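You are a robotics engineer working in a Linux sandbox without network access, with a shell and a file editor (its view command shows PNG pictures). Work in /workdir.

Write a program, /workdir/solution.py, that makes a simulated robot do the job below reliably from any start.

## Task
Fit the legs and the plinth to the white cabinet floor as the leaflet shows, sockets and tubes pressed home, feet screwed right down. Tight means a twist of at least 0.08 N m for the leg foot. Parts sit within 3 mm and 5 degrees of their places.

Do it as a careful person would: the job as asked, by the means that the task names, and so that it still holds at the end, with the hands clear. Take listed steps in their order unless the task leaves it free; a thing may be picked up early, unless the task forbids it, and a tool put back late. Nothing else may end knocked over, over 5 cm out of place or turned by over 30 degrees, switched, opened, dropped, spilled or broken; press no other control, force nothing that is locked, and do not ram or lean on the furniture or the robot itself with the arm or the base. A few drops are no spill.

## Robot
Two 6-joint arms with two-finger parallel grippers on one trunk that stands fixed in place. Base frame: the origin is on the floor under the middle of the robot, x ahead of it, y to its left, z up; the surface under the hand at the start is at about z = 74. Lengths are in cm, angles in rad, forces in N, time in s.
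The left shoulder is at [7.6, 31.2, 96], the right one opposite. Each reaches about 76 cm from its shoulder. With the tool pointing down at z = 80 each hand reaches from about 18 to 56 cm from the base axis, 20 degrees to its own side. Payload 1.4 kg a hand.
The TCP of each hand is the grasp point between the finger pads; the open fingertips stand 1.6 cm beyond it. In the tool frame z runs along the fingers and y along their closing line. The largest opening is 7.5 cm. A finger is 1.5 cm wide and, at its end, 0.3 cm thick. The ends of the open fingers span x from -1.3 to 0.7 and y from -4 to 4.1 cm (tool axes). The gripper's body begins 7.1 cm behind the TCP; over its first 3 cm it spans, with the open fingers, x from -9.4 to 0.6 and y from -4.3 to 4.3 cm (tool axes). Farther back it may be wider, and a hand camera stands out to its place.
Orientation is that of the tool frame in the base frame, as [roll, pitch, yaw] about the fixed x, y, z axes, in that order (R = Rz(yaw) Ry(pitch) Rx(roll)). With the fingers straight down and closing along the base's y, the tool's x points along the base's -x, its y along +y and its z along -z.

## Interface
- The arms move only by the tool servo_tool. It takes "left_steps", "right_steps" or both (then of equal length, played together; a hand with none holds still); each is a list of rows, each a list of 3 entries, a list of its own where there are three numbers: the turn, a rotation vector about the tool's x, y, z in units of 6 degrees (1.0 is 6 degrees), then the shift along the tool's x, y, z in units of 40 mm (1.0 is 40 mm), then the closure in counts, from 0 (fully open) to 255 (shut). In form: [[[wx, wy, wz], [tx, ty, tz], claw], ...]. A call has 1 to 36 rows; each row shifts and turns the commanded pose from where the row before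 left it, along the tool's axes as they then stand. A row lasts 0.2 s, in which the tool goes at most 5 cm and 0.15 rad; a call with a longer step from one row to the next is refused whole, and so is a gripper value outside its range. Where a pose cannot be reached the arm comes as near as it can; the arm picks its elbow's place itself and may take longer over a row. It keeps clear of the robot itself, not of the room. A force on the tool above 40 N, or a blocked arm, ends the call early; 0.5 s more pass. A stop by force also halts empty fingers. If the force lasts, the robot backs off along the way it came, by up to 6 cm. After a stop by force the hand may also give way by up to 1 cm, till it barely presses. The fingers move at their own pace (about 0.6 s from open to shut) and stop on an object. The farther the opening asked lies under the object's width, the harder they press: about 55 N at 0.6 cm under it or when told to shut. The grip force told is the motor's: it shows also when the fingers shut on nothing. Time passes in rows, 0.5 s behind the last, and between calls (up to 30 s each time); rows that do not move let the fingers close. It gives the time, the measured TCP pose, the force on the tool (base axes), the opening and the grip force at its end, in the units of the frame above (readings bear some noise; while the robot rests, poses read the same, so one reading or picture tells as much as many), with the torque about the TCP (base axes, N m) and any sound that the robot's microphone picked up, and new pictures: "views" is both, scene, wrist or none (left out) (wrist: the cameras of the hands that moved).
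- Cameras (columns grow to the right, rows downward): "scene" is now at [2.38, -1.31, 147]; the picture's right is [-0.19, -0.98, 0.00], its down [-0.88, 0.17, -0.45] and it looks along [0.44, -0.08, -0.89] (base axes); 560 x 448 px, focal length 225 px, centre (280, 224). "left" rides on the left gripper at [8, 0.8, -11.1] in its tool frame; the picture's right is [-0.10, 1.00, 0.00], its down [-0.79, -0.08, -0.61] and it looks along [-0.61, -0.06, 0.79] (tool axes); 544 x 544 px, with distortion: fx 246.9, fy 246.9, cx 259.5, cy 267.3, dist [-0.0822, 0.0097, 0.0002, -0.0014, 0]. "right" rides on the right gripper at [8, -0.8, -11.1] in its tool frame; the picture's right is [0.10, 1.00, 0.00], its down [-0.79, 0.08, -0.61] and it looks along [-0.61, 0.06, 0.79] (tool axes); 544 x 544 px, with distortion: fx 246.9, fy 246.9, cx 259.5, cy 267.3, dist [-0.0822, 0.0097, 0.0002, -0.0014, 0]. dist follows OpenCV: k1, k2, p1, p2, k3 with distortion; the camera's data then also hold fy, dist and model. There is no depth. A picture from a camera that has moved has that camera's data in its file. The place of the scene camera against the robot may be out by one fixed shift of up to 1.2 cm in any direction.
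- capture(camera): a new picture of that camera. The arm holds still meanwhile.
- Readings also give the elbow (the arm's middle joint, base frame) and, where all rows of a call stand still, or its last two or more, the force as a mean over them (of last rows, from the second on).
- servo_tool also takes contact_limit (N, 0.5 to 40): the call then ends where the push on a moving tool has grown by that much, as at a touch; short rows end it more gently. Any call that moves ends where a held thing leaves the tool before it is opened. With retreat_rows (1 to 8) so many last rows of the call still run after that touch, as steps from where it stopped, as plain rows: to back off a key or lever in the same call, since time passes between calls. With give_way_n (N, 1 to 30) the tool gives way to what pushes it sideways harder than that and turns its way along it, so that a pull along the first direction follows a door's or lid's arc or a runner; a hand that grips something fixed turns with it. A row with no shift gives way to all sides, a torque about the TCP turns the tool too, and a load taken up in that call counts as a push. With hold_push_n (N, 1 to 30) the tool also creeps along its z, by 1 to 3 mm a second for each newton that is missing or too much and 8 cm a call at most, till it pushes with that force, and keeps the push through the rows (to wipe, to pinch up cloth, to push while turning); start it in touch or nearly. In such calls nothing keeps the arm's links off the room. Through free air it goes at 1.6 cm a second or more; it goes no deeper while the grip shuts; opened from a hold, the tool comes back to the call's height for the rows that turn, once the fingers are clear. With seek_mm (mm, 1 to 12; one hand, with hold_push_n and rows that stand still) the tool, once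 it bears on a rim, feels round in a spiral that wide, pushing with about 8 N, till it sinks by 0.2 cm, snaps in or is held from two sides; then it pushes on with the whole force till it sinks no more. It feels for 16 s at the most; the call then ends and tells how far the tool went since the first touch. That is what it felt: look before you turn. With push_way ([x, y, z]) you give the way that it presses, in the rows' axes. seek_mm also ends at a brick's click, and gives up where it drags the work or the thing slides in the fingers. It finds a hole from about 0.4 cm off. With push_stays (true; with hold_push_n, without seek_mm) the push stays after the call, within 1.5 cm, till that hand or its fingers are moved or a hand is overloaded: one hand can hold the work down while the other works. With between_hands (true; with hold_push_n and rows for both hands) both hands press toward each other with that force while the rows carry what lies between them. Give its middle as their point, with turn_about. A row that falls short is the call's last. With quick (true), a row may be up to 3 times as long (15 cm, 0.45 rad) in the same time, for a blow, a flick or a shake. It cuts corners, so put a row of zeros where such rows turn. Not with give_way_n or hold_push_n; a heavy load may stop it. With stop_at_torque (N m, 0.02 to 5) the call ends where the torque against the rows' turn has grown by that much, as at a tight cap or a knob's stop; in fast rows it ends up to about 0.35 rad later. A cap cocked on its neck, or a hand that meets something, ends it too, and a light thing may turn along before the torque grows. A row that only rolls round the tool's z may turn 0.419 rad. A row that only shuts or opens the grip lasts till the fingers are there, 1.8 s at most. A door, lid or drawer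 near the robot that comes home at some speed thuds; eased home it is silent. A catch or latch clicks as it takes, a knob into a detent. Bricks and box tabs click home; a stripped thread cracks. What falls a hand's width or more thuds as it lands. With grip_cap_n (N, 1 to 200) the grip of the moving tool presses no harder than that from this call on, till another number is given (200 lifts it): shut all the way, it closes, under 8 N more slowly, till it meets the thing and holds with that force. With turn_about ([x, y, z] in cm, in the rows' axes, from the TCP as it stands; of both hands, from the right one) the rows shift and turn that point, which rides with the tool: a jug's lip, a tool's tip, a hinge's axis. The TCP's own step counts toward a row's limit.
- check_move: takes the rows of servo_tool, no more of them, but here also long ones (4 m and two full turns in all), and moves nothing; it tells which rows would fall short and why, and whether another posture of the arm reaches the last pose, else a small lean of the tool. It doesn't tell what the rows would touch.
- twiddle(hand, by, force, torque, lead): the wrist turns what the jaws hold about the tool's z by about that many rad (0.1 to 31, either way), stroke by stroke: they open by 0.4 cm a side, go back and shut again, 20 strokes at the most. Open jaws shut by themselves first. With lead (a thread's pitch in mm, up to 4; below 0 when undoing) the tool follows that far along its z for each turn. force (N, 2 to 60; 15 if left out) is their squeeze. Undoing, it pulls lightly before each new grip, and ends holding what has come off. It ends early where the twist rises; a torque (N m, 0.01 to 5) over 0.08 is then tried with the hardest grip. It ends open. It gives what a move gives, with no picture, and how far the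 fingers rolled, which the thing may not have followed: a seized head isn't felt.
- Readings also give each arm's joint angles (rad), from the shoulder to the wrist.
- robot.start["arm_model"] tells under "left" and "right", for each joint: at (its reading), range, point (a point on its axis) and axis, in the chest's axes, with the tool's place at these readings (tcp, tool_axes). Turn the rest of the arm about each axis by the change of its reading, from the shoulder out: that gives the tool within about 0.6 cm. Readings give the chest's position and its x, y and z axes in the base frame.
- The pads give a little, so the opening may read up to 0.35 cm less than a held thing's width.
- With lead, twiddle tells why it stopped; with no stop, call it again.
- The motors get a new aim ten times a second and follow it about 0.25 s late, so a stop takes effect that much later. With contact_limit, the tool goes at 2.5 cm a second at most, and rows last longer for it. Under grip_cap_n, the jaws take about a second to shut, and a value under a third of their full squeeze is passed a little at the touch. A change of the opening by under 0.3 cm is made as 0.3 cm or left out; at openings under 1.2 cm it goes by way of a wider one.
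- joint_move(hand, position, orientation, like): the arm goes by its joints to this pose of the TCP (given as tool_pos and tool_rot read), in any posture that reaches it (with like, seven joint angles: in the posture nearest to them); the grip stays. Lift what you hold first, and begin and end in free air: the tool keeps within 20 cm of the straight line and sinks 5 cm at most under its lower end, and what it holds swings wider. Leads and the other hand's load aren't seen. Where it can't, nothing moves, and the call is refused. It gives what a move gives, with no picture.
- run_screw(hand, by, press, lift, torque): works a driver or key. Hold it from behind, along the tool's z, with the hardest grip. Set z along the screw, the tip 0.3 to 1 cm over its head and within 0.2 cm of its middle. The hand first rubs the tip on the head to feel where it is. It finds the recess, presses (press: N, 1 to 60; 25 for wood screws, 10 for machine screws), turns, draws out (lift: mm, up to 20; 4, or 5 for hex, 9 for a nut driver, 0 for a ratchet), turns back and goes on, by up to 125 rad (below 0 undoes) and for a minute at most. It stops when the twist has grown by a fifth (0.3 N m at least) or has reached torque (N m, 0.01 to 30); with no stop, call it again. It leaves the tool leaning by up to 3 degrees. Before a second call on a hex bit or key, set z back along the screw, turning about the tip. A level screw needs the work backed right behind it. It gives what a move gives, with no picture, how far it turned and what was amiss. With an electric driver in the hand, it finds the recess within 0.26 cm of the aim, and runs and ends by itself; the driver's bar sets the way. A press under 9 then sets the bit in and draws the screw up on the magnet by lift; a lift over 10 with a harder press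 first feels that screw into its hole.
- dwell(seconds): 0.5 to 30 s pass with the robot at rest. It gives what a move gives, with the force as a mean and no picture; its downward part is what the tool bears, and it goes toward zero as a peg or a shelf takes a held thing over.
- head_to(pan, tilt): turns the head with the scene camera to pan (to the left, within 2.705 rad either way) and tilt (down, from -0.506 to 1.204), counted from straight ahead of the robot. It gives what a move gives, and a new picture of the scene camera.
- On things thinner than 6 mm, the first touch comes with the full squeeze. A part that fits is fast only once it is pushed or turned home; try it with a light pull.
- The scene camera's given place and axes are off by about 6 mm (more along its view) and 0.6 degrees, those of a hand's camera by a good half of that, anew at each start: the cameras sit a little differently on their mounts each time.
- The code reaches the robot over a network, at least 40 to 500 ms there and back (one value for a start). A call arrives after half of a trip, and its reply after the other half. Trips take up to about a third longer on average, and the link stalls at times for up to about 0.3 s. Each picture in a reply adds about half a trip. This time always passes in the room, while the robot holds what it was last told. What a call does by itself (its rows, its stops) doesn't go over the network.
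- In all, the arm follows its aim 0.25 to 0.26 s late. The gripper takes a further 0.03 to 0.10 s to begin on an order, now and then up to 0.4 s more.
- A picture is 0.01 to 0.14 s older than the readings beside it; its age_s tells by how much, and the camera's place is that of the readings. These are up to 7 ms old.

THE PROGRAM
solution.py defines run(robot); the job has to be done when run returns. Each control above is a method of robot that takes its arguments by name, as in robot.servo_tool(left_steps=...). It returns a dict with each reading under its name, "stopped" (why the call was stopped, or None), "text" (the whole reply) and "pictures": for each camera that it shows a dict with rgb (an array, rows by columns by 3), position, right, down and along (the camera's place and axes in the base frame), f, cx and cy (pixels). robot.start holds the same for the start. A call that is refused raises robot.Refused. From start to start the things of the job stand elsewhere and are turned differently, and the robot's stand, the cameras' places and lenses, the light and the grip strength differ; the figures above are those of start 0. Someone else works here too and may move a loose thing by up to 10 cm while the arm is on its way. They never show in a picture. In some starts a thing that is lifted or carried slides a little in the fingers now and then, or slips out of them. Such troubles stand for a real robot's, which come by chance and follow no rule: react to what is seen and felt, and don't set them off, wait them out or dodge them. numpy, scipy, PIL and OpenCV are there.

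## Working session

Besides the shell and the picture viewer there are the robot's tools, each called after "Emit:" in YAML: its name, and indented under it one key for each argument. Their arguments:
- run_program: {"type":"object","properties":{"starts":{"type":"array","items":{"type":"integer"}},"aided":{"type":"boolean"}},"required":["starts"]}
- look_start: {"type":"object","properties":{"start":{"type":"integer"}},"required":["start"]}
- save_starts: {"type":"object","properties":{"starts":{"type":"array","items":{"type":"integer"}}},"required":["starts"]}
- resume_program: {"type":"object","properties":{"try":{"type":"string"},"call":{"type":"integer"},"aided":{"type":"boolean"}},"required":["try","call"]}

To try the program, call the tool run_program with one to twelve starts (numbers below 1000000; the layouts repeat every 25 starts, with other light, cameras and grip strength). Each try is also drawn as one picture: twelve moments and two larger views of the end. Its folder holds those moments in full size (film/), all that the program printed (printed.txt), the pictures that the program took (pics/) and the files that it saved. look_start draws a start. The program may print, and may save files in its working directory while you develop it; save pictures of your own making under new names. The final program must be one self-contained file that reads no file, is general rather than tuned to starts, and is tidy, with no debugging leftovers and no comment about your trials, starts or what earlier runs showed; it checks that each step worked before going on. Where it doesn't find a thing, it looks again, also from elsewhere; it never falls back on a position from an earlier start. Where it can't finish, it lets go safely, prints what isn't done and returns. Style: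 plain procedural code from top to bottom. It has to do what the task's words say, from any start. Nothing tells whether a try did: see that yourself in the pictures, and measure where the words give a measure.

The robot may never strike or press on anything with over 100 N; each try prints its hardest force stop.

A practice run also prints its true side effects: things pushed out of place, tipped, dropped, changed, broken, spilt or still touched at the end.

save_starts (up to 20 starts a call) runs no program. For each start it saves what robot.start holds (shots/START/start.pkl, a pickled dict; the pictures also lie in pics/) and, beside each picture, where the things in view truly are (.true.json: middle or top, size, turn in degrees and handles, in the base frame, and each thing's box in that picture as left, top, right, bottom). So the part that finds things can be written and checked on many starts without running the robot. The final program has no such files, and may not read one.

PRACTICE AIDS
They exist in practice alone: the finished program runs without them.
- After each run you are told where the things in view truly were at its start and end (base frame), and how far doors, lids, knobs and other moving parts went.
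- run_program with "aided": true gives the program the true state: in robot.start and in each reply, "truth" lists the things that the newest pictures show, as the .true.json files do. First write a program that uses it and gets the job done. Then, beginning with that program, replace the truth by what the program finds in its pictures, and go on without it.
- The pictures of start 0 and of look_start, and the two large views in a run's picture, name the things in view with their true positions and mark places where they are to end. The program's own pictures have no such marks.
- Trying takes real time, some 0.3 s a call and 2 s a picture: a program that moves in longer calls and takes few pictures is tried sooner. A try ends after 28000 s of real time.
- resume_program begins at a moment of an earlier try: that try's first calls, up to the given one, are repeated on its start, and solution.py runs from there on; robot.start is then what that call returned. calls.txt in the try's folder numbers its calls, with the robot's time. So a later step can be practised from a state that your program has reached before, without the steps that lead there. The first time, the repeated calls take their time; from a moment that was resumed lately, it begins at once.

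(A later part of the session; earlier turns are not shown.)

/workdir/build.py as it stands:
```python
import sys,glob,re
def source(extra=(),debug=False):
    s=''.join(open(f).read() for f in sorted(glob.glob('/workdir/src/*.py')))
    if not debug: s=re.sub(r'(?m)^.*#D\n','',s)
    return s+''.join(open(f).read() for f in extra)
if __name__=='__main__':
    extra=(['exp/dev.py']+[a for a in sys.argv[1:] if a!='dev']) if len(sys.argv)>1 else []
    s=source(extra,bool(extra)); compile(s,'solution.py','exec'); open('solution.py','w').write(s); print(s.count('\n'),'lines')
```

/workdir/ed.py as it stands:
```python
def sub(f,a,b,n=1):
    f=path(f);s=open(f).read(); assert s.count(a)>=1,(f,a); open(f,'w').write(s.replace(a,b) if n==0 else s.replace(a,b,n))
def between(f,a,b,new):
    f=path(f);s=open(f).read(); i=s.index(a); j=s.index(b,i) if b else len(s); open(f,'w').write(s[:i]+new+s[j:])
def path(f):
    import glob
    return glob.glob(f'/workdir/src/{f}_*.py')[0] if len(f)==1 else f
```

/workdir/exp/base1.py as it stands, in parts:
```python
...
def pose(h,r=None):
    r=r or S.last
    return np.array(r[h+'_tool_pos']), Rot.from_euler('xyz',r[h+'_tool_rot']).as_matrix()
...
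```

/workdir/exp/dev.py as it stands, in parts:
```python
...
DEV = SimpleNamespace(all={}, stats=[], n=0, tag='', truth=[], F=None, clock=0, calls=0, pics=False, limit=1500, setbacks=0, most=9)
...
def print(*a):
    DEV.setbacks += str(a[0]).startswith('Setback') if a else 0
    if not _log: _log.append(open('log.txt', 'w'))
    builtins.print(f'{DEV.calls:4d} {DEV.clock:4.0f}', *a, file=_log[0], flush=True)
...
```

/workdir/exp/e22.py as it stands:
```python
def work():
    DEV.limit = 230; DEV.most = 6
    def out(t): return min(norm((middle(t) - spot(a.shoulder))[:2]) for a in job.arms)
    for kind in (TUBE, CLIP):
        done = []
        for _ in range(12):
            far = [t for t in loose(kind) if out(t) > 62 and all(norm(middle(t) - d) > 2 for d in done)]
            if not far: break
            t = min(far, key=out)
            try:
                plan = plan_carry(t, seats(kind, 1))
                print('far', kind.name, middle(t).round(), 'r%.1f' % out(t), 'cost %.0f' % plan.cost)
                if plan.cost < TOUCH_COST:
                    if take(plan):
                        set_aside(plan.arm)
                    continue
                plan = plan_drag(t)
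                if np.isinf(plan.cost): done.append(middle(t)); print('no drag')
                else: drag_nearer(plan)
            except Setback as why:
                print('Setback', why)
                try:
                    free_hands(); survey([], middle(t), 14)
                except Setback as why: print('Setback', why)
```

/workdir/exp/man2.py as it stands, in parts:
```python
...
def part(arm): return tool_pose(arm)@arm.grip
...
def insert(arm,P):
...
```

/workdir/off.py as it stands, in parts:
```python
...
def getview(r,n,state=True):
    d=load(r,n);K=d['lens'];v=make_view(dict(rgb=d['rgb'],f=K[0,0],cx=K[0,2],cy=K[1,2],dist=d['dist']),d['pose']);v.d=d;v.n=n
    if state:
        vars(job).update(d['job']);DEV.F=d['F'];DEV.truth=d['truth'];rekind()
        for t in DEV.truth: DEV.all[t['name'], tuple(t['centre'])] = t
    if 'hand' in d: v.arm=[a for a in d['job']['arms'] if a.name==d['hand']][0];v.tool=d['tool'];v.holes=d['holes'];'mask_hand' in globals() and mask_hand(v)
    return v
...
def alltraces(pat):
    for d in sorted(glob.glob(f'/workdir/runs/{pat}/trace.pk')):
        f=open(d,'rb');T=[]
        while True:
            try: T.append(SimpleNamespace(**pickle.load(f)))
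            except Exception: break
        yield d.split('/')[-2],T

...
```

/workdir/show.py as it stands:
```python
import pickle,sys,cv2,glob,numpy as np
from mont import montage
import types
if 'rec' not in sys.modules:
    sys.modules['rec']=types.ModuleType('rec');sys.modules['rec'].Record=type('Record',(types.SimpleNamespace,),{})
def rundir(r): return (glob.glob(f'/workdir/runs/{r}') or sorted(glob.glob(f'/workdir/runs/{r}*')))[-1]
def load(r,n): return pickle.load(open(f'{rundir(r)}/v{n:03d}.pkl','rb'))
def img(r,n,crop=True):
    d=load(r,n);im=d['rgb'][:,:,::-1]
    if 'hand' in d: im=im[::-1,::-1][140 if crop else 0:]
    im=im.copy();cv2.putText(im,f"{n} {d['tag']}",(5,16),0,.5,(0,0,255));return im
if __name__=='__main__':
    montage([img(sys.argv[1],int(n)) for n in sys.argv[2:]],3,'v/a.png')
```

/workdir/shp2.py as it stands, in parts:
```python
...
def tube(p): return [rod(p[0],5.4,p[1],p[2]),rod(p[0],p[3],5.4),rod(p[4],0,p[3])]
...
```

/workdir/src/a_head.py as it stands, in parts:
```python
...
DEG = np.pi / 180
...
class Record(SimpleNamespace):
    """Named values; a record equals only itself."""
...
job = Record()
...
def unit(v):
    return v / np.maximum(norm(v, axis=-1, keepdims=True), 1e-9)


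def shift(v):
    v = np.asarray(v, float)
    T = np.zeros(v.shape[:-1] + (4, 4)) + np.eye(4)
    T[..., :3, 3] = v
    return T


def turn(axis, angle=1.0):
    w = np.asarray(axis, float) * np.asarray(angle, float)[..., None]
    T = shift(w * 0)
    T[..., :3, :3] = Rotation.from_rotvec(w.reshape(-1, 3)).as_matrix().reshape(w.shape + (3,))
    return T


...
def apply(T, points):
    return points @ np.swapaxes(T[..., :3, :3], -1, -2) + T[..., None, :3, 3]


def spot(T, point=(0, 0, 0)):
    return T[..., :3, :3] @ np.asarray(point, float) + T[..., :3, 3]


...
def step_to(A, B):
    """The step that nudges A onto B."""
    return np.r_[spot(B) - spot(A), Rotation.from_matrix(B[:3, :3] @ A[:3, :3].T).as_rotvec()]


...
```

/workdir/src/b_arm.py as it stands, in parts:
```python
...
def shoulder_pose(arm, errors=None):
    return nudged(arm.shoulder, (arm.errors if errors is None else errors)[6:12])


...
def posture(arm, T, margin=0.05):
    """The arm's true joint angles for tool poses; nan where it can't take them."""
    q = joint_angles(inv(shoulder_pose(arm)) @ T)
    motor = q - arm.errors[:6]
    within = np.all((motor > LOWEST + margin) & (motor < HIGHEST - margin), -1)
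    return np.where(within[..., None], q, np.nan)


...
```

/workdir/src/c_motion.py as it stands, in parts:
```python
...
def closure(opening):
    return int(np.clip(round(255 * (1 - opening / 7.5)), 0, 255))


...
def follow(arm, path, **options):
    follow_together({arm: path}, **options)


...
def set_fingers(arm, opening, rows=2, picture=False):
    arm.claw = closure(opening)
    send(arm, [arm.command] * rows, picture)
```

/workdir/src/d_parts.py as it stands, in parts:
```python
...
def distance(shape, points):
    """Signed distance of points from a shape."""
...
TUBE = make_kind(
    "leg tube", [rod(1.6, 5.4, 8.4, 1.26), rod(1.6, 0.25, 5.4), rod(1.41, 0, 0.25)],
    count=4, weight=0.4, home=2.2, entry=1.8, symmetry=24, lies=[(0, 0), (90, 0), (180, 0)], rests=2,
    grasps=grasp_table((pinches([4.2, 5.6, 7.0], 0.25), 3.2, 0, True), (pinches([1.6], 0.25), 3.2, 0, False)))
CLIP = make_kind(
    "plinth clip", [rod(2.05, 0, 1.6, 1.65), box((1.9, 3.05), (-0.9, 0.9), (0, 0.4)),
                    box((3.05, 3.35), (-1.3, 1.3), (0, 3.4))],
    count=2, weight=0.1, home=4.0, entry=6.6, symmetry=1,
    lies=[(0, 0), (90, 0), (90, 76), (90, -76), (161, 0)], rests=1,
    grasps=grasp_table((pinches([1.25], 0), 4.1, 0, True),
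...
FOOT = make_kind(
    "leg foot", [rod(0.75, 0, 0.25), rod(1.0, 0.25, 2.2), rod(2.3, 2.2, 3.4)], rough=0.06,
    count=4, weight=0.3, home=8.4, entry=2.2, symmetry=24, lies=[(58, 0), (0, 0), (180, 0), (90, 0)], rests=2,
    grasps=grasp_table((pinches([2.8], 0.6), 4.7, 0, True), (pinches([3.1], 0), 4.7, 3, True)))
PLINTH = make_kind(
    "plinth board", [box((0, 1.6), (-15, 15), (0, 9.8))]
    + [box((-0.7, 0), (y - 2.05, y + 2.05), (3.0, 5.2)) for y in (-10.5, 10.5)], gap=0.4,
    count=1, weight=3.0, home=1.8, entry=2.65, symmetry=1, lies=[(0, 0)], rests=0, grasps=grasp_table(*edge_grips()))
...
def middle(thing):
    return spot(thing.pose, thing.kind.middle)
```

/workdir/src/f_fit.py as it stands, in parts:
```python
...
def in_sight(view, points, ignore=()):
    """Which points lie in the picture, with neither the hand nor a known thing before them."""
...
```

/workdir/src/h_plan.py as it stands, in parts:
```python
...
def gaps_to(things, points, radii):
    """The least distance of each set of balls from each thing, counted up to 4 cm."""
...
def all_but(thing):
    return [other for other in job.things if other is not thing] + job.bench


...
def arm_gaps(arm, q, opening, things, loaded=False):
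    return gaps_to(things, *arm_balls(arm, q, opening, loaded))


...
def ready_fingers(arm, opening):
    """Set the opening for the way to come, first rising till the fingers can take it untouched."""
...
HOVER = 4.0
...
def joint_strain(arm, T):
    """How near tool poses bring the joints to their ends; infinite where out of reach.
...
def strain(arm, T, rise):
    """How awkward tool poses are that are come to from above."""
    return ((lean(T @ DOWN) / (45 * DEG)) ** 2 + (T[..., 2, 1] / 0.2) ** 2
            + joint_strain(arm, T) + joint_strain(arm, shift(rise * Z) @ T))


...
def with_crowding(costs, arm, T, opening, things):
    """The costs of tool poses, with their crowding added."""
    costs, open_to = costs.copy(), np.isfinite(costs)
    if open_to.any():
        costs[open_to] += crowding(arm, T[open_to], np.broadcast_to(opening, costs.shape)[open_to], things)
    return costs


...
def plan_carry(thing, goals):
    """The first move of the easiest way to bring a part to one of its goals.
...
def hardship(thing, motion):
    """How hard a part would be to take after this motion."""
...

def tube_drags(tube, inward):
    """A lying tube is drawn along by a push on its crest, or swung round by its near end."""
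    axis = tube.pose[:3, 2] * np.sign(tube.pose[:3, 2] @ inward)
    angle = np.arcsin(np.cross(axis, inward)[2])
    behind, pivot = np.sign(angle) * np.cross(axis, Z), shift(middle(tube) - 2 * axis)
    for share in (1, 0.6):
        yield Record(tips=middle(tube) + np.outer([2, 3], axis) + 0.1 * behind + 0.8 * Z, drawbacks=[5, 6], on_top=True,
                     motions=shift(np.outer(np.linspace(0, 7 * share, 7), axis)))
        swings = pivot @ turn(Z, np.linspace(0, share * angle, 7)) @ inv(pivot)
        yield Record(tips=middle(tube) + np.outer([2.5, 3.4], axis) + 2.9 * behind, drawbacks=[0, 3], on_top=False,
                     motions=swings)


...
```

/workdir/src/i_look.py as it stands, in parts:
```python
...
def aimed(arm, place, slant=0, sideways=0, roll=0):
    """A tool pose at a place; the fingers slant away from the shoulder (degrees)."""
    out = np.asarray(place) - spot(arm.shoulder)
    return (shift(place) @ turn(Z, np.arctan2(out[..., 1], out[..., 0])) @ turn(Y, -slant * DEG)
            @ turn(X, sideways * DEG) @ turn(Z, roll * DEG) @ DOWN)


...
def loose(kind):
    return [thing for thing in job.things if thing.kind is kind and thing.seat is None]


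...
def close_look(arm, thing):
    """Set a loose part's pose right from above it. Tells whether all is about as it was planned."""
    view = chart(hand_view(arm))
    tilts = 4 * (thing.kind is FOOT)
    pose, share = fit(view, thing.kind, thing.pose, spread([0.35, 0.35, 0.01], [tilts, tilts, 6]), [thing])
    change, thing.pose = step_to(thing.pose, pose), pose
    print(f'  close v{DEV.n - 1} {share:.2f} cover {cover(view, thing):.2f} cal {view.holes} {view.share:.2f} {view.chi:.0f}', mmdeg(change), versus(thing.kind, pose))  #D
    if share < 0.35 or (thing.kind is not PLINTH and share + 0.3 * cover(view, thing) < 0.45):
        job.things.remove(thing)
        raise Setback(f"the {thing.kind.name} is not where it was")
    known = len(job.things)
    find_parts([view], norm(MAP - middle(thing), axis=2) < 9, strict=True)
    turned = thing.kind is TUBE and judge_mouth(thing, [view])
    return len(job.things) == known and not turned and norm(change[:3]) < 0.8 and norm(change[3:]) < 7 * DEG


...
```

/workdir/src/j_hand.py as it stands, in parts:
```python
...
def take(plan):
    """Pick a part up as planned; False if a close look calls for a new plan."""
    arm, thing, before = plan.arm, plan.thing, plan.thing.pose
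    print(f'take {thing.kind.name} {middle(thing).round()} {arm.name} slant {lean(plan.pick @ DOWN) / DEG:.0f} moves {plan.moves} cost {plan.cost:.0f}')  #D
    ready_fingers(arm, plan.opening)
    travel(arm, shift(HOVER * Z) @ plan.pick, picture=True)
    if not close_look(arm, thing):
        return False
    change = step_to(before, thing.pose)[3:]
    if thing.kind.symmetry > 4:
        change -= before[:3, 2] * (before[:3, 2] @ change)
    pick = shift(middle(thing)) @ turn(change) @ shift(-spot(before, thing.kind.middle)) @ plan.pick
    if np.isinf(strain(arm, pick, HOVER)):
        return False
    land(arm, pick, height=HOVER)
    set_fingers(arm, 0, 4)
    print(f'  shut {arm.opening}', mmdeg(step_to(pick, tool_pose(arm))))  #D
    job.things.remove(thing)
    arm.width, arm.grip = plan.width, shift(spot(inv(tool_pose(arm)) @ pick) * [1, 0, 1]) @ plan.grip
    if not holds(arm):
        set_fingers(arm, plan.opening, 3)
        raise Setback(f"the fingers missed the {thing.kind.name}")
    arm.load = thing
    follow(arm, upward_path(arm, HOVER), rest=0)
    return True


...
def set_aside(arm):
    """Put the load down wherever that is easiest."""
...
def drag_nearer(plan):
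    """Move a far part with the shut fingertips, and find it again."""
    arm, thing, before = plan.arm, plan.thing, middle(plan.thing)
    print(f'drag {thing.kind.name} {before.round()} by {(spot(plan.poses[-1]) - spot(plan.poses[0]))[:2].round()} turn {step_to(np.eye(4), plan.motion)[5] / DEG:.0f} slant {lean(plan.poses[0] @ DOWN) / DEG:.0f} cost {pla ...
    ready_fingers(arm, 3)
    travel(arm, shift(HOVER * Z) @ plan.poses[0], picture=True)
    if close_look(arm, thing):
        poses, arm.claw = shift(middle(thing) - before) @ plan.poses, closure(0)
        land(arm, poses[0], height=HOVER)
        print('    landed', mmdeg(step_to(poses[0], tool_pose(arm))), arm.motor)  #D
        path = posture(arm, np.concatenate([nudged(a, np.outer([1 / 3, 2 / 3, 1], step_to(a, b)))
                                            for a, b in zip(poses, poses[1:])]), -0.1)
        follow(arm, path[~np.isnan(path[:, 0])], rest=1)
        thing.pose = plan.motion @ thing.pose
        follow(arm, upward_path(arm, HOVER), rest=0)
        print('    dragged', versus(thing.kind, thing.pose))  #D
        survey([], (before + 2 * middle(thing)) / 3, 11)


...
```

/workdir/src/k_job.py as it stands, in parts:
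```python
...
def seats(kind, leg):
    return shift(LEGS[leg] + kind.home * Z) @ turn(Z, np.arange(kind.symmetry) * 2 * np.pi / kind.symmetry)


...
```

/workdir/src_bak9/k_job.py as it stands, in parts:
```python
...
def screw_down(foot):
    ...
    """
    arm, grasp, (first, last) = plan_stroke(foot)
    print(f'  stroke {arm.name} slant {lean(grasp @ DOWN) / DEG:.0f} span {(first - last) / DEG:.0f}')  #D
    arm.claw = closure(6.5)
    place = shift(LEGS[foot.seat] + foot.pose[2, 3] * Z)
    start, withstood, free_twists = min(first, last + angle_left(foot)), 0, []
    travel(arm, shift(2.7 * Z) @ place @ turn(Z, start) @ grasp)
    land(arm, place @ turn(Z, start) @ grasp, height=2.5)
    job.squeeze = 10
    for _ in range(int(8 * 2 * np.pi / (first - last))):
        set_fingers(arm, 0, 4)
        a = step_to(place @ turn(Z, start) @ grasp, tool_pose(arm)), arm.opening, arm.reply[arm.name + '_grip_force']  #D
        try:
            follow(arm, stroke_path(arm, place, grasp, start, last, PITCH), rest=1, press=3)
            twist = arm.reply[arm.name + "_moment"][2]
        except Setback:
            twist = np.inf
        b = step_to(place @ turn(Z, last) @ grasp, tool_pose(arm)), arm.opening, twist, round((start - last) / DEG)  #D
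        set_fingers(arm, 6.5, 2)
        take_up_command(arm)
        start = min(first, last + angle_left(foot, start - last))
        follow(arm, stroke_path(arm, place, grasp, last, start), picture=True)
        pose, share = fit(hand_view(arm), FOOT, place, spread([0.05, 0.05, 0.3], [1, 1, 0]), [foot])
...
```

```bash
cd /workdir && cat > /tmp/p.py <<'EOF'
import sys; sys.path.insert(0,'/workdir')
from ed import *
between('h','def tube_drags(tube, inward):',None,'''def make_drag(tips, drawbacks, motions, opening=0.0, rolls=False):
    """The fingertips start at one of the tips; fingers that are open then shut on the part."""
    return Record(tips=tips, drawbacks=drawbacks, motions=motions, opening=opening, rolls=rolls)


def tube_drags(tube, inward):
    """A lying tube is drawn along by its near end, swung round by that end, or rolled under a finger."""
    def tips(*ranges):
        return middle(tube) + np.array(list(product(*ranges))) @ [axis, behind, Z]

    axis = tube.pose[:3, 2] * np.sign(tube.pose[:3, 2] @ inward)
    angle = np.arcsin(np.cross(axis, inward)[2])
    behind, pivot = np.sign(angle) * np.cross(axis, Z), shift(middle(tube) - 2 * axis)
    for shares in np.linspace(0, [1, 0.6], 7).T:
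        yield make_drag(tips([2.4, 3.2], [0], [0.2, 0.6]), [0, 4, 3, 7], shift(np.outer(7 * shares, axis)), opening=4.5)
        yield make_drag(tips([2.5, 3.4], [2.4, 3, 3.8], [0]), [0, 0, 0, 3, 3, 3], pivot @ turn(Z, angle * shares) @ inv(pivot))
    for length in (3, 2.2, 1.5, 1):
        yield make_drag(tips([0, 1.4, 2.8], [length + 0.4], [-0.5, 0, 0.5, 1]), np.repeat([3, 4, 7], 4),
                        shift(np.outer(np.linspace(0, -length, 7), behind)), rolls=True)


def hooking_drags(thing, inward):
    """Other parts are hooked by a rim or a side."""
    bottom = apply(thing.pose, thing.kind.edges[:, :3])[:, 2].min()
    behind, aside, height = (a.ravel() for a in np.meshgrid(np.arange(-4, 6, 0.5), np.arange(-3, 3.1, 1.5), [0.6, 1.2, 1.8]))
    for length, swerve in product([10, 7, 4], range(-100, 101, 25)):
        way = spot(turn(Z, swerve * DEG), inward)
        tips = middle(thing) * [1, 1, 0] + np.c_[-behind, aside, height + bottom] @ [way, np.cross(Z, way), Z]
        ahead = distance(thing.kind.shape, apply(inv(thing.pose), tips[:, None] + np.outer(np.arange(0, 2.6, 0.1), way)))
        biting = (ahead[:, 0] > 0.6) & (ahead.min(1) < -0.1)
        yield make_drag(tips[biting], (aside ** 2 + 2 * height ** 2)[biting], shift(np.outer(np.linspace(0, length, 7), way)))


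def plan_drag(thing):
    """The easiest stroke of the fingertips that moves a far part toward where it can be taken."""
    arm = min(job.arms, key=lambda arm: norm(middle(thing) - spot(arm.shoulder)))
    inward = (spot(arm.shoulder) - middle(thing)) * [1, 1, 0]
    edges, others = apply(thing.pose, thing.kind.edges[::3, :3]) + 0.5 * Z, all_but(thing)
    slant, roll = (a.ravel() for a in np.meshgrid(np.arange(20, 76, 5), [0, -25, 25, -45, 45, -75, 75, -100, 100]))
    best, now = Record(thing=thing, cost=np.inf), hardship(thing, np.eye(4))
    drags = tube_drags if thing.kind is TUBE and abs(thing.pose[2, 2]) < 0.5 else hooking_drags
    for drag in drags(thing, unit(inward)) if norm(inward) > 56 else ():
        drawback = 30 + hardship(thing, drag.motions[-2]) - now
        if drawback > min(best.cost, 27) or gaps_to(others, apply(drag.motions[1:], edges), 0).min() < 0.2:
            continue
        moves = (apply(drag.motions, drag.tips) - drag.tips) * (1 + drag.rolls)
        hands = aimed(arm, drag.tips[:, None], slant, 0, roll) @ shift(-1.6 * Z)
        poses = (shift(moves)[:, :, None] @ hands).reshape(len(moves), -1, 4, 4)
        costs = drawback + np.add.outer(drag.drawbacks, (slant / 45) ** 2 + (roll / 60) ** 2).ravel()
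        for k, weight in [(0, 0.5), (3, 0.05), (6, 0.05)]:
            costs += weight * (joint_strain(arm, poses[k]) + joint_strain(arm, shift(HOVER * Z) @ poses[k]))
            costs = with_crowding(costs, arm, poses[k], drag.opening, others + [thing] * (k == 0 and not drag.rolls))
        open_to = np.isfinite(costs)
        if drag.rolls and open_to.any():
            costs[open_to] += np.where(abs(arm_gaps(arm, posture(arm, poses[0, open_to]), 0, [thing])[0] + 0.55) < 0.25, 0, np.inf)
        DEV.pics and costs.size and print('   ', drag.opening, drag.rolls, (spot(drag.motions[-1], middle(thing)) - middle(thing))[:2].round(1), '%.0f %.0f' % (drawback, costs.min()), costs.argmin() // len(slant), slant[costs.argmin() % len(slant)], roll[costs.argmin() % len(slant)])  #D
        if costs.min(initial=np.inf) < best.cost:
            best = Record(thing=thing, cost=costs.min(), arm=arm, poses=poses[:, costs.argmin()],
                          motion=drag.motions[-2], opening=drag.opening)
    return best


''')
sub('j','''    """Move a far part with the shut fingertips, and find it again."""''','''    """Move a far part with the fingertips, and find it again."""''')
sub('j',"    ready_fingers(arm, 3)\n","    ready_fingers(arm, max(plan.opening, 3))\n")
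sub('j',"@ plan.poses, closure(0)\n","@ plan.poses, closure(plan.opening)\n")
sub('j',"""        follow(arm, path[~np.isnan(path[:, 0])], rest=1)
""","""        job.squeeze = 10
        set_fingers(arm, 0, 4)
        print('    pinched', arm.opening)  #D
        follow(arm, path[~np.isnan(path[:, 0])], rest=1)
        job.squeeze = 200
        set_fingers(arm, plan.opening)
""")
sub('j',"""cost {plan.cost:.0f}')  #D
    ready_fingers(arm, max""","""opening {plan.opening} cost {plan.cost:.0f}')  #D
    ready_fingers(arm, max""")
sub('i',"""    tilts = 4 * (thing.kind is FOOT)
""","""    if thing.kind is not PLINTH and in_sight(view, apply(thing.pose, thing.kind.edges[:, :3]), [thing]).mean() < 0.25:
        print('  hidden')  #D
        return True
    tilts = 4 * (thing.kind is FOOT)
""")
sub('i',"from above it. Tells whether","from above, unless it is hidden. Tells whether")
EOF
python3 /tmp/p.py; cat > dr.py <<'EOF'
exec(open('off.py').read())
DEV.pics=True
for r,n in (('029_start19',73),('029_start19',50),('029_start7',42)):
    getview(r,n)
    for t in job.bench: t.kind.berth=getattr(t.kind,'berth',1.3)
    arm=job.arms[0]
    for t in loose(TUBE):
        inward=(spot(shoulder_pose(arm))-middle(t))*[1,1,0]
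        print(r,middle(t),'r %.1f angle %.0f'%(norm(inward),np.arccos(abs(unit(inward)@t.pose[:3,2]))/DEG))
        for k in range(5):
            t0=time.time();DEV.pics=k==0;c=plan_carry(t,seats(TUBE,3)).cost
            if c<60: print('  carry',c);break
            p=plan_drag(t)
            if np.isinf(p.cost): print('  none');break
            t.pose=p.motion@t.pose
            print('  ->',middle(t),p.opening,'turn %.0f cost %.0f %.1fs'%(step_to(np.eye(4),p.motion)[5]/DEG,p.cost,time.time()-t0))
EOF
python3 dr.py
```

```text
029_start19 [26.2 39.8  1.6] r 73.8 angle 89
    0.0 False [-2.1 -1.9] 7 inf 0 20 0
    0.0 False [-1.6 -0.7] 10 inf 0 20 0
    0.0 True [-3.   0.1] 16 inf 0 20 0
    0.0 True [-2.2  0.1] 20 38 3 75 -75
    0.0 True [-1.5  0.1] 23 33 3 70 -75
    0.0 True [-1.  0.] 25 34 3 70 -75
  -> [24.95 39.84  1.6 ] 0.0 turn 0 cost 33 0.7s
  -> [22.45 39.93  1.6 ] 0.0 turn 0 cost 28 0.7s
  -> [19.95 40.02  1.6 ] 0.0 turn 0 cost 27 0.9s
  -> [17.46 40.11  1.6 ] 0.0 turn 0 cost 28 0.9s
  -> [15.49 38.74  1.6 ] 0.0 turn 74 cost 10 0.7s
029_start19 [26.  42.   1.6] r 73.6 angle 49
    4.5 False [-4.7 -5.2] 15 29 1 60 45
    0.0 False [-0.7  1.6] 25 35 5 65 -75
    4.5 False [-2.8 -3.1] 21 34 1 60 45
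    0.0 False [-0.6  0.9] 25 36 5 65 -75
    0.0 True [-2.2  2. ] 21 31 7 70 -75
    0.0 True [-1.6  1.5] 23 33 6 65 -75
    0.0 True [-1.1  1. ] 25 34 7 65 -75
    0.0 True [-0.7  0.7] 27 35 3 65 -75
  -> [22.1  37.66  1.6 ] 4.5 turn 0 cost 29 0.8s
  -> [21.44 39.03  1.6 ] 0.0 turn -45 cost 15 0.6s
  carry 10.952228
029_start19 [-8.   0.   3.4] r 59.1 angle 42
  carry 10.96222
029_start7 [20.2 24.4  1.6] r 73.5 angle 56
    0.0 False [-0.4  1.8] 23 39 5 65 -75
    4.5 False [-3.2 -2.7] 23 37 1 60 45
    0.0 False [-0.5  1.1] 24 41 5 65 -75
    0.0 True [-1.9  2.3] 22 32 7 70 75
    0.0 True [-1.4  1.7] 24 33 7 70 75
    0.0 True [-1.   1.1] 26 34 7 65 -75
    0.0 True [-0.6  0.8] 27 35 3 65 -75
  -> [18.59 26.32  1.6 ] 0.0 turn 0 cost 32 0.8s
  -> [18.13 27.79  1.6 ] 0.0 turn -45 cost 19 0.8s
  carry 24.910791
029_start7 [26.2 34.4  1.6] r 77.4 angle 61
    4.5 False [-2.6  6.5] 16 278 3 70 75
    0.0 False [-1.2 -1.6] 18 inf 0 20 0
    4.5 False [-1.6  3.9] 21 283 3 70 75
    0.0 False [-1.  -0.8] 20 inf 0 20 0
    0.0 True [-2.8 -1.1] 18 inf 0 20 0
    0.0 True [-2.  -0.8] 21 inf 0 20 0
    0.0 True [-1.4 -0.6] 24 inf 0 20 0
    0.0 True [-0.9 -0.4] 26 inf 0 20 0
  -> [24.01 39.81  1.6 ] 4.5 turn 0 cost 278 0.6s
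  -> [22.86 39.34  1.6 ] 0.0 turn 0 cost 36 0.7s
  -> [20.54 38.4   1.6 ] 0.0 turn 0 cost 33 0.8s
  -> [18.22 37.47  1.6 ] 0.0 turn 0 cost 30 0.9s
  -> [17.05 36.16  1.6 ] 0.0 turn 52 cost 16 0.8s
```

```bash
cd /workdir && cat > /tmp/p.py <<'EOF'
import sys; sys.path.insert(0,'/workdir')
from ed import *
sub('h',"""        yield make_drag(tips([2.4, 3.2], [0], [0.2, 0.6]), [0, 4, 3, 7], shift(np.outer(7 * shares, axis)), opening=4.5)
        yield make_drag(tips([2.5, 3.4], [2.4, 3, 3.8], [0]), [0, 0, 0, 3, 3, 3], pivot @ turn(Z, angle * shares) @ inv(pivot))
""","""        for way in (axis, inward):
            yield make_drag(*tips([2.4, 3.1, 3.7], [0, -0.5], [0.2, 0.6]), shift(np.outer(7 * shares, way)), opening=4.3)
        yield make_drag(*tips([2.5, 3.4], [2.4, 3, 3.8], [0]), pivot @ turn(Z, angle * shares) @ inv(pivot))
""")
sub('h',"""        yield make_drag(tips([0, 1.4, 2.8], [length + 0.4], [-0.5, 0, 0.5, 1]), np.repeat([3, 4, 7], 4),
""","""        yield make_drag(*tips([0, 1.4, 2.8], [length + 0.4], [-0.5, 0, 0.5, 1]),
""")
sub('h',"""        return middle(tube) + np.array(list(product(*ranges))) @ [axis, behind, Z]
""","""        offsets = np.array(list(product(*ranges)))
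        return middle(tube) + offsets @ [axis, behind, Z], offsets ** 2 @ [0.6, 0, 3] + 4 * (offsets[:, 1] < 0)
""")
sub('j',"""        poses, arm.claw = shift(middle(thing) - before) @ plan.poses, closure(plan.opening)
""","""        shifts = shift(middle(thing) - before + np.outer(np.arange(0, 1, 0.1), unit(spot(arm.shoulder) - before) * [1, 1, 0]))
        poses = shifts[np.isfinite(strain(arm, shifts @ plan.poses[0], HOVER)).argmax()] @ plan.poses
        arm.claw = closure(plan.opening)
""")
sub('exp/e22.py',"DEV.limit = 230","DEV.limit = 260")
sub('exp/e22.py',"out(t) > 62","out(t) > 66")
sub('exp/e22.py',"""                    if take(plan):
                        set_aside(plan.arm)
""","""                    if kind is CLIP or len(far) == 1: done.append(middle(t))
                    elif take(plan):
                        set_aside(plan.arm)
""")
EOF
python3 /tmp/p.py; python3 dr.py | grep -v "^    "; python3 build.py exp/e22.py
```

```text
029_start19 [26.2 39.8  1.6] r 73.8 angle 89
  -> [20.38 40.16  1.6 ] 4.3 turn 0 cost 24 0.5s
  -> [17.88 40.25  1.6 ] 0.0 turn 0 cost 26 0.7s
  -> [15.91 38.88  1.6 ] 0.0 turn 74 cost 14 0.6s
  carry 22.734703
029_start19 [26.  42.   1.6] r 73.6 angle 49
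  -> [20.17 42.19  1.6 ] 4.3 turn 0 cost 22 0.6s
  carry 18.213093
029_start19 [-8.   0.   3.4] r 59.1 angle 42
  carry 10.96222
029_start7 [20.2 24.4  1.6] r 73.5 angle 56
  -> [14.59 25.98  1.6 ] 4.3 turn 0 cost 27 0.7s
  carry 31.878407
029_start7 [26.2 34.4  1.6] r 77.4 angle 61
  -> [20.41 35.14  1.6 ] 4.3 turn 0 cost 221 0.5s
  -> [19.25 33.88  1.6 ] 0.0 turn 51 cost 25 0.8s
  carry 24.824965
2616 lines
```

Emit:
run_program:
  starts: [7,32,19,44,24]
  aided: true

```text
start 7: the program ran to its end; ended at 755 s after 260 calls; force stops 0; side effects: none; picture: runs/030_start7/film.png
truly, at the start (base frame, cm): plinth clip middle [55.3, -69.0, 75.7], turned 0.0 degrees; plinth clip middle [74.2, -49.5, 75.7], turned -155.0 degrees; plinth board middle [54.0, -55.6, 78.9], turned -180.0 degrees; leg socket middle [38.0, 13.6, 75.6], turned 56.0 degrees; leg tube middle [74.5, 10.4, 75.6], turned -141.0 degrees; leg foot middle [61.0, -42.5, 75.7], turned 86.0 degrees; leg socket middle [45.7, 30.8, 75.6], turned -40.0 degrees; leg tube middle [63.6, 10.8, 75.6], turned 154.0 degrees; leg foot middle [38.3, -33.3, 75.7], turned -8.0 degrees; leg socket middle [48.1, 9.1, 75.6], turned -107.0 degrees; leg tube middle [80.6, 20.4, 75.6], turned 112.0 degrees; leg foot middle [36.5, -17.1, 75.7], turned -10.0 degrees; leg socket middle [47.2, 20.3, 75.6], turned -93.0 degrees; leg tube middle [56.5, 29.7, 75.6], turned 178.0 degrees; leg foot middle [36.1, -47.5, 75.7], turned -141.0 degrees
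truly, at the end (base frame, cm): plinth clip middle [55.3, -69.0, 75.7], turned 0.0 degrees; plinth clip middle [74.2, -49.5, 75.7], turned -155.0 degrees; plinth board middle [54.0, -55.6, 78.9], turned -180.0 degrees; leg socket middle [38.0, 13.6, 75.6], turned 56.0 degrees; leg tube middle [46.3, -14.1, 77.4], turned -90.0 degrees; leg foot middle [61.0, -42.5, 75.7], turned 86.0 degrees; leg socket middle [45.7, 30.8, 75.6], turned -40.0 degrees; leg tube middle [63.6, 10.8, 75.6], turned 154.0 degrees; leg foot middle [38.3, -33.3, 75.7], turned -8.0 degrees; leg socket middle [48.1, 9.1, 75.6], turned -107.0 degrees; leg tube middle [80.6, 20.4, 75.6], turned 112.0 degrees; leg foot middle [36.5, -17.1, 75.7], turned -10.0 degrees; leg socket middle [47.2, 20.3, 75.6], turned -93.0 degrees; leg tube middle [56.5, 29.7, 75.6], turned 178.0 degrees; leg foot middle [36.1, -47.5, 75.7], turned -141.0 degrees; cabinet floor middle [54.5, -14.0, 74.9], turned -90.0 degrees

start 32: the program ran to its end; ended at 754 s after 260 calls; force stops 0; side effects: none; picture: runs/030_start32/film.png
truly, at the start (base frame, cm): plinth clip middle [55.3, -69.0, 75.7], turned 0.0 degrees; plinth clip middle [74.2, -49.5, 75.7], turned -155.0 degrees; plinth board middle [54.0, -55.6, 78.9], turned -180.0 degrees; leg socket middle [38.0, 13.6, 75.6], turned 56.0 degrees; leg tube middle [74.5, 10.4, 75.6], turned -141.0 degrees; leg foot middle [61.0, -42.5, 75.7], turned 86.0 degrees; leg socket middle [45.7, 30.8, 75.6], turned -40.0 degrees; leg tube middle [63.6, 10.8, 75.6], turned 154.0 degrees; leg foot middle [38.3, -33.3, 75.7], turned -8.0 degrees; leg socket middle [48.1, 9.1, 75.6], turned -107.0 degrees; leg tube middle [80.6, 20.4, 75.6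], turned 112.0 degrees; leg foot middle [36.5, -17.1, 75.7], turned -10.0 degrees; leg socket middle [47.2, 20.3, 75.6], turned -93.0 degrees; leg tube middle [56.5, 29.7, 75.6], turned 178.0 degrees; leg foot middle [36.1, -47.5, 75.7], turned -141.0 degrees; cabinet floor middle [54.5, -14.0, 74.9], turned -90.0 degrees
truly, at the end (base frame, cm): plinth clip middle [55.3, -69.0, 75.7], turned 0.0 degrees; plinth clip middle [74.2, -49.5, 75.7], turned -155.0 degrees; plinth board middle [54.0, -55.6, 78.9], turned -180.0 degrees; leg socket middle [38.0, 13.6, 75.6], turned 56.0 degrees; leg tube middle [53.1, -13.9, 77.4], turned 60.0 degrees; leg foot middle [61.0, -42.5, 75.7], turned 86.0 degrees; leg socket middle [45.7, 30.8, 75.6], turned -40.0 degrees; leg tube middle [63.5, 10.6, 75.6], turned -116.0 degrees; leg foot middle [38.3, -33.3, 75.7], turned -8.0 degrees; leg socket middle [48.1, 9.1, 75.6], turned -107.0 degrees; leg tube middle [80.6, 20.4, 75.6], turned 112.0 degrees; leg foot middle [36.5, -17.1, 75.7], turned -10.0 degrees; leg socket middle [47.2, 20.3, 75.6], turned -93.0 degrees; leg tube middle [56.5, 29.7, 75.6], turned 178.0 degrees; leg foot middle [36.1, -47.5, 75.7], turned -141.0 degrees

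start 19: the program ran to its end; ended at 718 s after 240 calls; force stops 0; side effects: none; picture: runs/030_start19/film.png
truly, at the start (base frame, cm): plinth clip middle [65.6, -37.7, 75.7], turned 1.0 degrees; plinth clip middle [79.5, -37.9, 75.7], turned 46.0 degrees; plinth board middle [54.0, -55.6, 78.9], turned -180.0 degrees; leg socket middle [40.3, 10.9, 75.6], turned -122.0 degrees; leg tube middle [69.9, 6.6, 75.6], turned 141.0 degrees; leg foot middle [51.3, -32.8, 75.7], turned -2.0 degrees; leg socket middle [42.3, 30.2, 75.6], turned -156.0 degrees; leg tube middle [62.0, 16.6, 78.2], turned -90.0 degrees; leg foot middle [34.0, -12.1, 75.7], turned -115.0 degrees; leg socket middle [53.5, 9.1, 75.6], turned 66.0 degrees; leg tube middle [61.1, 28.9, 75.6], turned -79.0 degrees; leg foot middle [34.3, -32.6, 75.7], turned 134.0 degrees; leg socket middle [53.4, 21.4, 75.6], turned 69.0 degrees; leg tube middle [80.5, 28.1, 75.6], turned 48.0 degrees; leg foot middle [35.2, -44.8, 75.7], turned 90.0 degrees
truly, at the end (base frame, cm): plinth clip middle [65.6, -37.7, 75.7], turned 1.0 degrees; plinth clip middle [79.5, -37.9, 75.7], turned 46.0 degrees; plinth board middle [54.0, -55.6, 78.9], turned -180.0 degrees; leg socket middle [40.3, 10.9, 75.6], turned -122.0 degrees; leg tube middle [63.8, 9.6, 75.6], turned 51.0 degrees; leg foot middle [51.3, -32.8, 75.7], turned -2.0 degrees; leg socket middle [42.3, 30.2, 75.6], turned -156.0 degrees; leg tube middle [62.0, 16.6, 78.2], turned -90.0 degrees; leg foot middle [34.0, -12.1, 75.7], turned -115.0 degrees; leg socket middle [53.5, 9.1, 75.6], turned 66.0 degrees; leg tube middle [61.1, 28.9, 75.6], turned -79.0 degrees; leg foot middle [34.3, -32.6, 75.7], turned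 134.0 degrees; leg socket middle [53.4, 21.4, 75.6], turned 69.0 degrees; leg tube middle [86.9, 28.4, 75.6], turned -61.0 degrees; leg foot middle [35.2, -44.8, 75.7], turned 90.0 degrees; cabinet floor middle [54.5, -14.0, 74.9], turned -90.0 degrees

start 44: the program ran to its end; ended at 707 s after 225 calls; force stops 0; side effects: none; picture: runs/030_start44/film.png
truly, at the start (base frame, cm): plinth clip middle [65.6, -37.7, 75.7], turned 1.0 degrees; plinth clip middle [79.5, -37.9, 75.7], turned 46.0 degrees; plinth board middle [54.0, -55.6, 78.9], turned -180.0 degrees; leg socket middle [40.3, 10.9, 75.6], turned -122.0 degrees; leg tube middle [69.9, 6.6, 75.6], turned 141.0 degrees; leg foot middle [51.3, -32.8, 75.7], turned -2.0 degrees; leg socket middle [42.3, 30.2, 75.6], turned -156.0 degrees; leg tube middle [62.0, 16.6, 78.2], turned -90.0 degrees; leg foot middle [34.0, -12.1, 75.7], turned -115.0 degrees; leg socket middle [53.5, 9.1, 75.6], turned 66.0 degrees; leg tube middle [61.1, 28.9, 75.6], turned -79.0 degrees; leg foot middle [34.3, -32.6, 75.7], turned 134.0 degrees; leg socket middle [53.4, 21.4, 75.6], turned 69.0 degrees; leg tube middle [80.5, 28.1, 75.6], turned 48.0 degrees; leg foot middle [35.2, -44.8, 75.7], turned 90.0 degrees
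truly, at the end (base frame, cm): plinth clip middle [65.6, -37.6, 75.7], turned 0.0 degrees; plinth clip middle [71.8, -43.6, 75.7], turned 83.0 degrees; plinth board middle [54.0, -55.6, 78.9], turned -180.0 degrees; leg socket middle [40.3, 10.9, 75.6], turned -122.0 degrees; leg tube middle [50.4, 40.0, 75.6], turned 60.0 degrees; leg foot middle [51.3, -32.8, 75.7], turned -2.0 degrees; leg socket middle [42.3, 30.2, 75.6], turned -156.0 degrees; leg tube middle [55.4, 15.4, 75.6], turned -76.0 degrees; leg foot middle [34.0, -12.1, 75.7], turned -115.0 degrees; leg socket middle [53.5, 9.1, 75.6], turned 66.0 degrees; leg tube middle [61.1, 28.9, 75.6], turned -79.0 degrees; leg foot middle [34.3, -32.6, 75.7], turned 134.0 degrees; leg socket middle [53.4, 21.4, 75.6], turned 69.0 degrees; leg tube middle [85.0, 25.5, 75.6], turned -20.0 degrees; cabinet floor middle [54.5, -14.0, 74.9], turned -90.0 degrees; leaflet middle [90.0, -9.7, 87.3], turned -92.0 degrees

start 24: the program ran to its end; ended at 158 s after 41 calls; force stops 0; side effects: none; picture: runs/030_start24/film.png
truly, at the start (base frame, cm): plinth clip middle [64.5, -57.3, 75.7], turned 53.0 degrees; plinth clip middle [57.3, -39.1, 75.7], turned 151.0 degrees; plinth board middle [49.0, -50.6, 78.9], turned -180.0 degrees; leg socket middle [36.4, 13.4, 75.6], turned 77.0 degrees; leg tube middle [61.2, 14.9, 75.6], turned -97.0 degrees; leg foot middle [49.0, -28.2, 75.7], turned 142.0 degrees; leg socket middle [34.7, 23.0, 75.6], turned 139.0 degrees; leg tube middle [52.1, 23.6, 75.6], turned 93.0 degrees; leg foot middle [58.0, -31.0, 75.7], turned -171.0 degrees; leg socket middle [46.3, 11.5, 75.6], turned 84.0 degrees; leg tube middle [62.9, 29.4, 75.6],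 turned 173.0 degrees; leg foot middle [31.3, -13.1, 75.7], turned -92.0 degrees; leg socket middle [45.4, 25.2, 75.6], turned -97.0 degrees; leg tube middle [48.2, 34.1, 75.6], turned 31.0 degrees; leg foot middle [42.1, -60.2, 75.7], turned 4.0 degrees; cabinet floor middle [49.5, -9.0, 74.9], turned -90.0 degrees
truly, at the end (base frame, cm): plinth clip middle [64.5, -57.3, 75.7], turned 53.0 degrees; plinth clip middle [57.3, -39.1, 75.7], turned 151.0 degrees; plinth board middle [49.0, -50.6, 78.9], turned -180.0 degrees; leg socket middle [36.4, 13.4, 75.6], turned 77.0 degrees; leg tube middle [61.2, 14.9, 75.6], turned -97.0 degrees; leg foot middle [49.0, -28.2, 75.7], turned 142.0 degrees; leg socket middle [34.7, 23.0, 75.6], turned 139.0 degrees; leg tube middle [52.1, 23.6, 75.6], turned 93.0 degrees; leg foot middle [58.0, -31.0, 75.7], turned -171.0 degrees; leg socket middle [46.3, 11.5, 75.6], turned 84.0 degrees; leg tube middle [62.9, 29.4, 75.6], turned 173.0 degrees; leg foot middle [31.3, -13.1, 75.7], turned -92.0 degrees; leg socket middle [45.4, 25.2, 75.6], turned -97.0 degrees; leg tube middle [48.2, 34.1, 75.6], turned 31.0 degrees; leg foot middle [42.1, -60.2, 75.7], turned 4.0 degrees
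```

```bash
cd /workdir; for s in 7 19 44; do echo == $s; grep -E " drag |landed|dragged| far |pinched|Setback|close|hidden|no drag" runs/030_start$s/log.txt | cut -c1-125 | sed 's/  */ /g' | head -34; done
```

```text
== 7
 33 103 closer [[-2, 44, 2], [25, 38, 2], [5, 27, 2]]
 39 127 far leg tube [20. 24. 2.] r72.6 cost inf
 39 127 drag leg tube [20. 24. 2.] by [-2. 2.] turn 0 slant 65 opening 0.0 cost 35
 41 133 close v19 0.53 cover 0.86 cal 0 0.00 0 [1.5 0.2 -0.0 | -0.0 -0.0 -1.3] <4.2 -0.5 -0.1 y-141 t90/90>
 43 137 landed [0.0 -0.7 2.5 | -0.1 -0.5 0.1] [-0.23 1.57 -1.02 -0.06 -0.05 -1.21]
 44 139 pinched 0.0
 47 146 dragged <3.1 3.0 -0.1 y129 t90/90>
 57 184 closer [[16, 22, 2], [5, 27, 2]]
 61 195 far leg tube [19. 25. 2.] r71.6 cost inf
 61 195 drag leg tube [19. 25. 2.] by [-3. 3.] turn 0 slant 65 opening 0.0 cost 32
 63 202 close v26 0.48 cover 0.83 cal 0 0.00 0 [1.9 0.0 -0.0 | -0.0 -0.0 -1.7] <3.6 -0.9 -0.1 y129 t90/90>
 65 206 landed [1.7 0.5 4.3 | -0.0 -0.4 -0.0] [-0.22 1.56 -0.99 -0.08 -0.05 -1.21]
 66 207 pinched 0.0
 69 214 dragged <0.9 -2.9 -0.1 y128 t90/90>
 81 256 closer [[15, 24, 2]]
 84 273 far leg tube [18. 27. 2.] r70.2 cost 183
 84 273 drag leg tube [18. 27. 2.] by [-4. 5.] turn 0 slant 65 opening 0.0 cost 29
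 87 288 close v33 0.55 cover 0.73 cal 0 0.00 0 [0.6 2.4 -0.0 | 0.0 0.0 -2.4] <1.7 1.0 -0.1 y128 t90/90>
 89 292 landed [0.2 -0.2 4.0 | -0.0 -0.3 -0.1] [-0.21 1.48 -0.83 -0.16 -0.05 -1.2 ]
 90 294 pinched 0.0
 93 301 dragged <-0.4 1.1 -0.1 y128 t90/90>
 103 328 closer [[14, 26, 2], [25, 38, 2], [5, 27, 2]]
 111 363 far leg tube [17. 29. 2.] r68.4 cost 131
 111 363 drag leg tube [17. 29. 2.] by [-4. 3.] turn -44 slant 55 opening 0.0 cost 23
 113 368 close v42 0.32 cover 0.90 cal 0 0.88 6 [-2.8 3.2 0.0 | 0.0 0.0 -3.1] <-1.4 2.4 -0.0 y128 t90/90>
 113 368 Setback the leg tube is not where it was
 121 390 closer [[14, 26, 2], [5, 27, 2], [25, 38, 2]]
 127 405 far leg tube [17. 29. 2.] r68.4 cost 122
 127 405 drag leg tube [17. 29. 2.] by [-4. 3.] turn -44 slant 55 opening 0.0 cost 23
 129 410 close v49 0.35 cover 0.90 cal 0 0.88 4 [-1.6 -1.4 -0.1 | 0.0 0.0 -3.0] <-0.2 -2.2 -0.2 y128 t90/90>
 132 418 landed [-0.1 -0.7 4.9 | -0.1 -0.0 0.2] [-0.35 1.37 -0.82 0.12 0.06 0.82]
 133 419 pinched 0.0
 136 426 dragged <1.0 -9.8 -0.2 y-77 t90/90>
 147 452 closer [[25, 38, 2], [5, 27, 2]]
== 19
 33 99 closer [[25, -24, 2], [-12, -35, 2], [-8, -36, 3], [23, 39, 2], [12, 23, 2], [6, 47, 2], [7, 31, 8]]
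 41 138 far leg tube [16. 21. 2.] r68.0 cost 101
 41 138 drag leg tube [16. 21. 2.] by [-7. 2.] turn 0 slant 40 opening 4.3 cost 17
 43 147 close v20 0.59 cover 0.87 cal 2 0.81 1 [-2.1 -1.0 -0.1 | 0.0 -0.0 0.8] <0.3 -0.5 -0.1 y141 t90/90>
 45 152 landed [0.0 0.9 0.5 | 0.0 -0.1 -0.1] [-0.38 1.23 -0.75 0.34 0.02 0.41]
 46 154 pinched 3.04
 49 161 dragged <6.7 -10.1 -0.1 y51 t90/90>
 59 199 closer [[7, 31, 4]]
 59 199 far leg tube [26. 42. 2.] r74.2 cost inf
 59 199 drag leg tube [26. 42. 2.] by [-4. 4.] turn 0 slant 65 opening 0.0 cost 30
 61 209 close v25 0.67 cover 0.71 cal 0 0.00 0 [1.9 0.6 -0.3 | -0.0 -0.0 -0.3] <1.8 -0.2 -0.3 y48 t90/90>
 64 217 landed [2.8 -2.2 3.3 | -0.4 -1.5 0.0] [-0.14 1.63 -1.14 -0.13 0.06 1.27]
 65 218 pinched 0.0
 68 225 dragged <-20.8 19.5 -0.3 y-38 t90/90>
 79 253 closer [[24, 38, 2]]
 85 282 far leg tube [26. 42. 2.] r74.4 cost inf
 85 282 drag leg tube [26. 42. 2.] by [-7. 0.] turn 0 slant 45 opening 4.3 cost 31
 87 291 close v33 0.43 cover 0.73 cal 0 0.00 0 [9.7 -3.0 0.0 | 0.0 0.0 0.3] <7.9 -5.2 -0.0 y-38 t90/90>
 87 291 far leg tube [27. 41. 2.] r75.4 cost inf
 87 291 drag leg tube [27. 41. 2.] by [-7. 0.] turn 0 slant 50 opening 4.3 cost 31
 89 296 close v34 0.57 cover 0.74 cal 0 0.00 0 [-8.9 0.9 0.0 | -0.0 -0.0 -0.6] <-1.4 -4.0 0.0 y-38 t90/90>
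 89 296 far leg tube [26. 41. 2.] r74.4 cost inf
 89 296 drag leg tube [26. 41. 2.] by [-7. 0.] turn 0 slant 45 opening 4.3 cost 31
 91 300 close v35 0.80 cover 0.78 cal 0 0.00 0 [5.8 3.5 -0.1 | 0.0 0.0 0.4] <4.6 -0.7 -0.0 y-38 t90/90>
 93 305 landed [-5.9 -2.1 -7.1 | -0.9 1.6 -0.8] [ 0.01 1.52 -1.15 0.39 -0.08 -1.68]
 94 308 pinched 0.0
 97 316 dragged <-66.6 3.6 -0.0 y-44 t90/90>
 107 338 closer [[24, 38, 2]]
 109 344 far leg tube [27. 41. 2.] r75.6 cost inf
 109 344 drag leg tube [27. 41. 2.] by [-7. 0.] turn 0 slant 50 opening 4.3 cost 31
 111 350 close v42 0.85 cover 0.81 cal 0 0.00 0 [3.0 1.9 -0.0 | -0.0 0.0 1.6] <0.8 -0.9 -0.1 y-44 t90/90>
 113 354 landed [-3.3 -0.7 -3.2 | 0.1 1.0 0.1] [ 0.01 1.48 -1. 0.19 -0.06 -1.69]
 115 359 pinched 0.0
 118 367 dragged <-99.5 -2.6 -0.1 y-58 t90/90>
== 44
 33 119 closer [[12, 23, 2], [23, 39, 2], [6, 47, 2]]
 41 156 far leg tube [16. 20. 2.] r68.6 cost 34
 43 161 close v20 0.06 cover -0.85 cal 0 0.27 0 [1.0 -2.6 0.0 | -0.0 -0.0 -12.2] <-4.4 -11.7 -0.0 y55 t90/90>
 43 161 Setback the leg tube is not where it was
 53 203 closer [[12, 23, 2]]
 55 210 far leg tube [16. 21. 2.] r68.5 cost 24
 57 216 close v25 0.71 cover 0.74 cal 2 0.96 0 [-1.4 -0.2 -0.0 | 0.0 -0.0 0.4] <-0.2 -0.9 -0.1 y55 t90/90>
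 68 245 far leg tube [26. 42. 2.] r75.1 cost inf
 68 245 drag leg tube [26. 42. 2.] by [-7. 0.] turn 0 slant 50 opening 4.3 cost 27
 70 252 close v27 0.68 cover 0.85 cal 0 0.00 0 [-0.2 2.4 -0.1 | -0.0 0.0 -0.1] <1.7 1.4 -0.1 y48 t90/90>
 73 261 landed [-0.4 -1.6 0.2 | -0.1 0.1 -0.0] [-0.14 1.43 -0.96 0.18 0.06 1.26]
 74 265 pinched 0.0
 77 274 dragged <-88.6 29.8 -0.1 y-43 t90/90>
 87 302 closer [[26, 36, 2]]
 92 322 far leg tube [29. 39. 2.] r78.2 cost inf
 92 322 drag leg tube [29. 39. 2.] by [-7. 0.] turn 0 slant 60 opening 4.3 cost 28
 95 337 close v35 0.76 cover 0.48 cal 0 0.00 0 [5.9 1.0 -0.0 | -0.0 -0.0 -0.5] <5.6 -0.7 -0.1 y-43 t90/90>
 97 342 landed [4.0 -0.1 15.8 | 0.0 -1.5 -0.4] [-0.01 1.58 -1.17 0.03 -0.07 -1.27]
 98 346 pinched 0.0
 101 355 dragged <-53.6 3.7 -0.1 y-43 t90/90>
 109 375 closer [[26, 36, 2]]
 113 390 far leg tube [29. 39. 2.] r78.2 cost inf
 113 390 drag leg tube [29. 39. 2.] by [-7. 0.] turn 0 slant 60 opening 4.3 cost 28
 115 396 close v42 0.62 cover 0.45 cal 0 0.00 0 [5.0 2.0 -0.0 | -0.0 0.0 -0.4] <3.8 -0.8 -0.1 y-43 t90/90>
 118 405 landed [0.1 -0.4 1.6 | -0.0 -0.2 -0.0] [-0.02 1.59 -1.15 0.03 -0.06 -1.28]
 119 409 pinched 0.0
 122 418 dragged <-64.4 6.8 -0.1 y-35 t90/90>
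 132 441 closer [[28, 35, 2]]
 134 450 far leg tube [30. 39. 2.] r79.4 cost inf
 134 450 drag leg tube [30. 39. 2.] by [-7. 0.] turn 0 slant 70 opening 4.3 cost 244
 136 455 close v49 0.87 cover 0.06 cal 0 0.00 0 [1.5 1.4 0.0 | 0.0 0.0 -0.7] <2.1 0.7 -0.0 y-35 t90/90>
 138 460 landed [-0.5 -1.8 -0.0 | -0.0 -0.2 -0.3] [-0.03 1.66 -1.12 -0.24 -0.07 -1.29]
 139 464 pinched 0.0
 142 473 dragged <-59.1 2.3 -0.0 y-29 t90/90>
```

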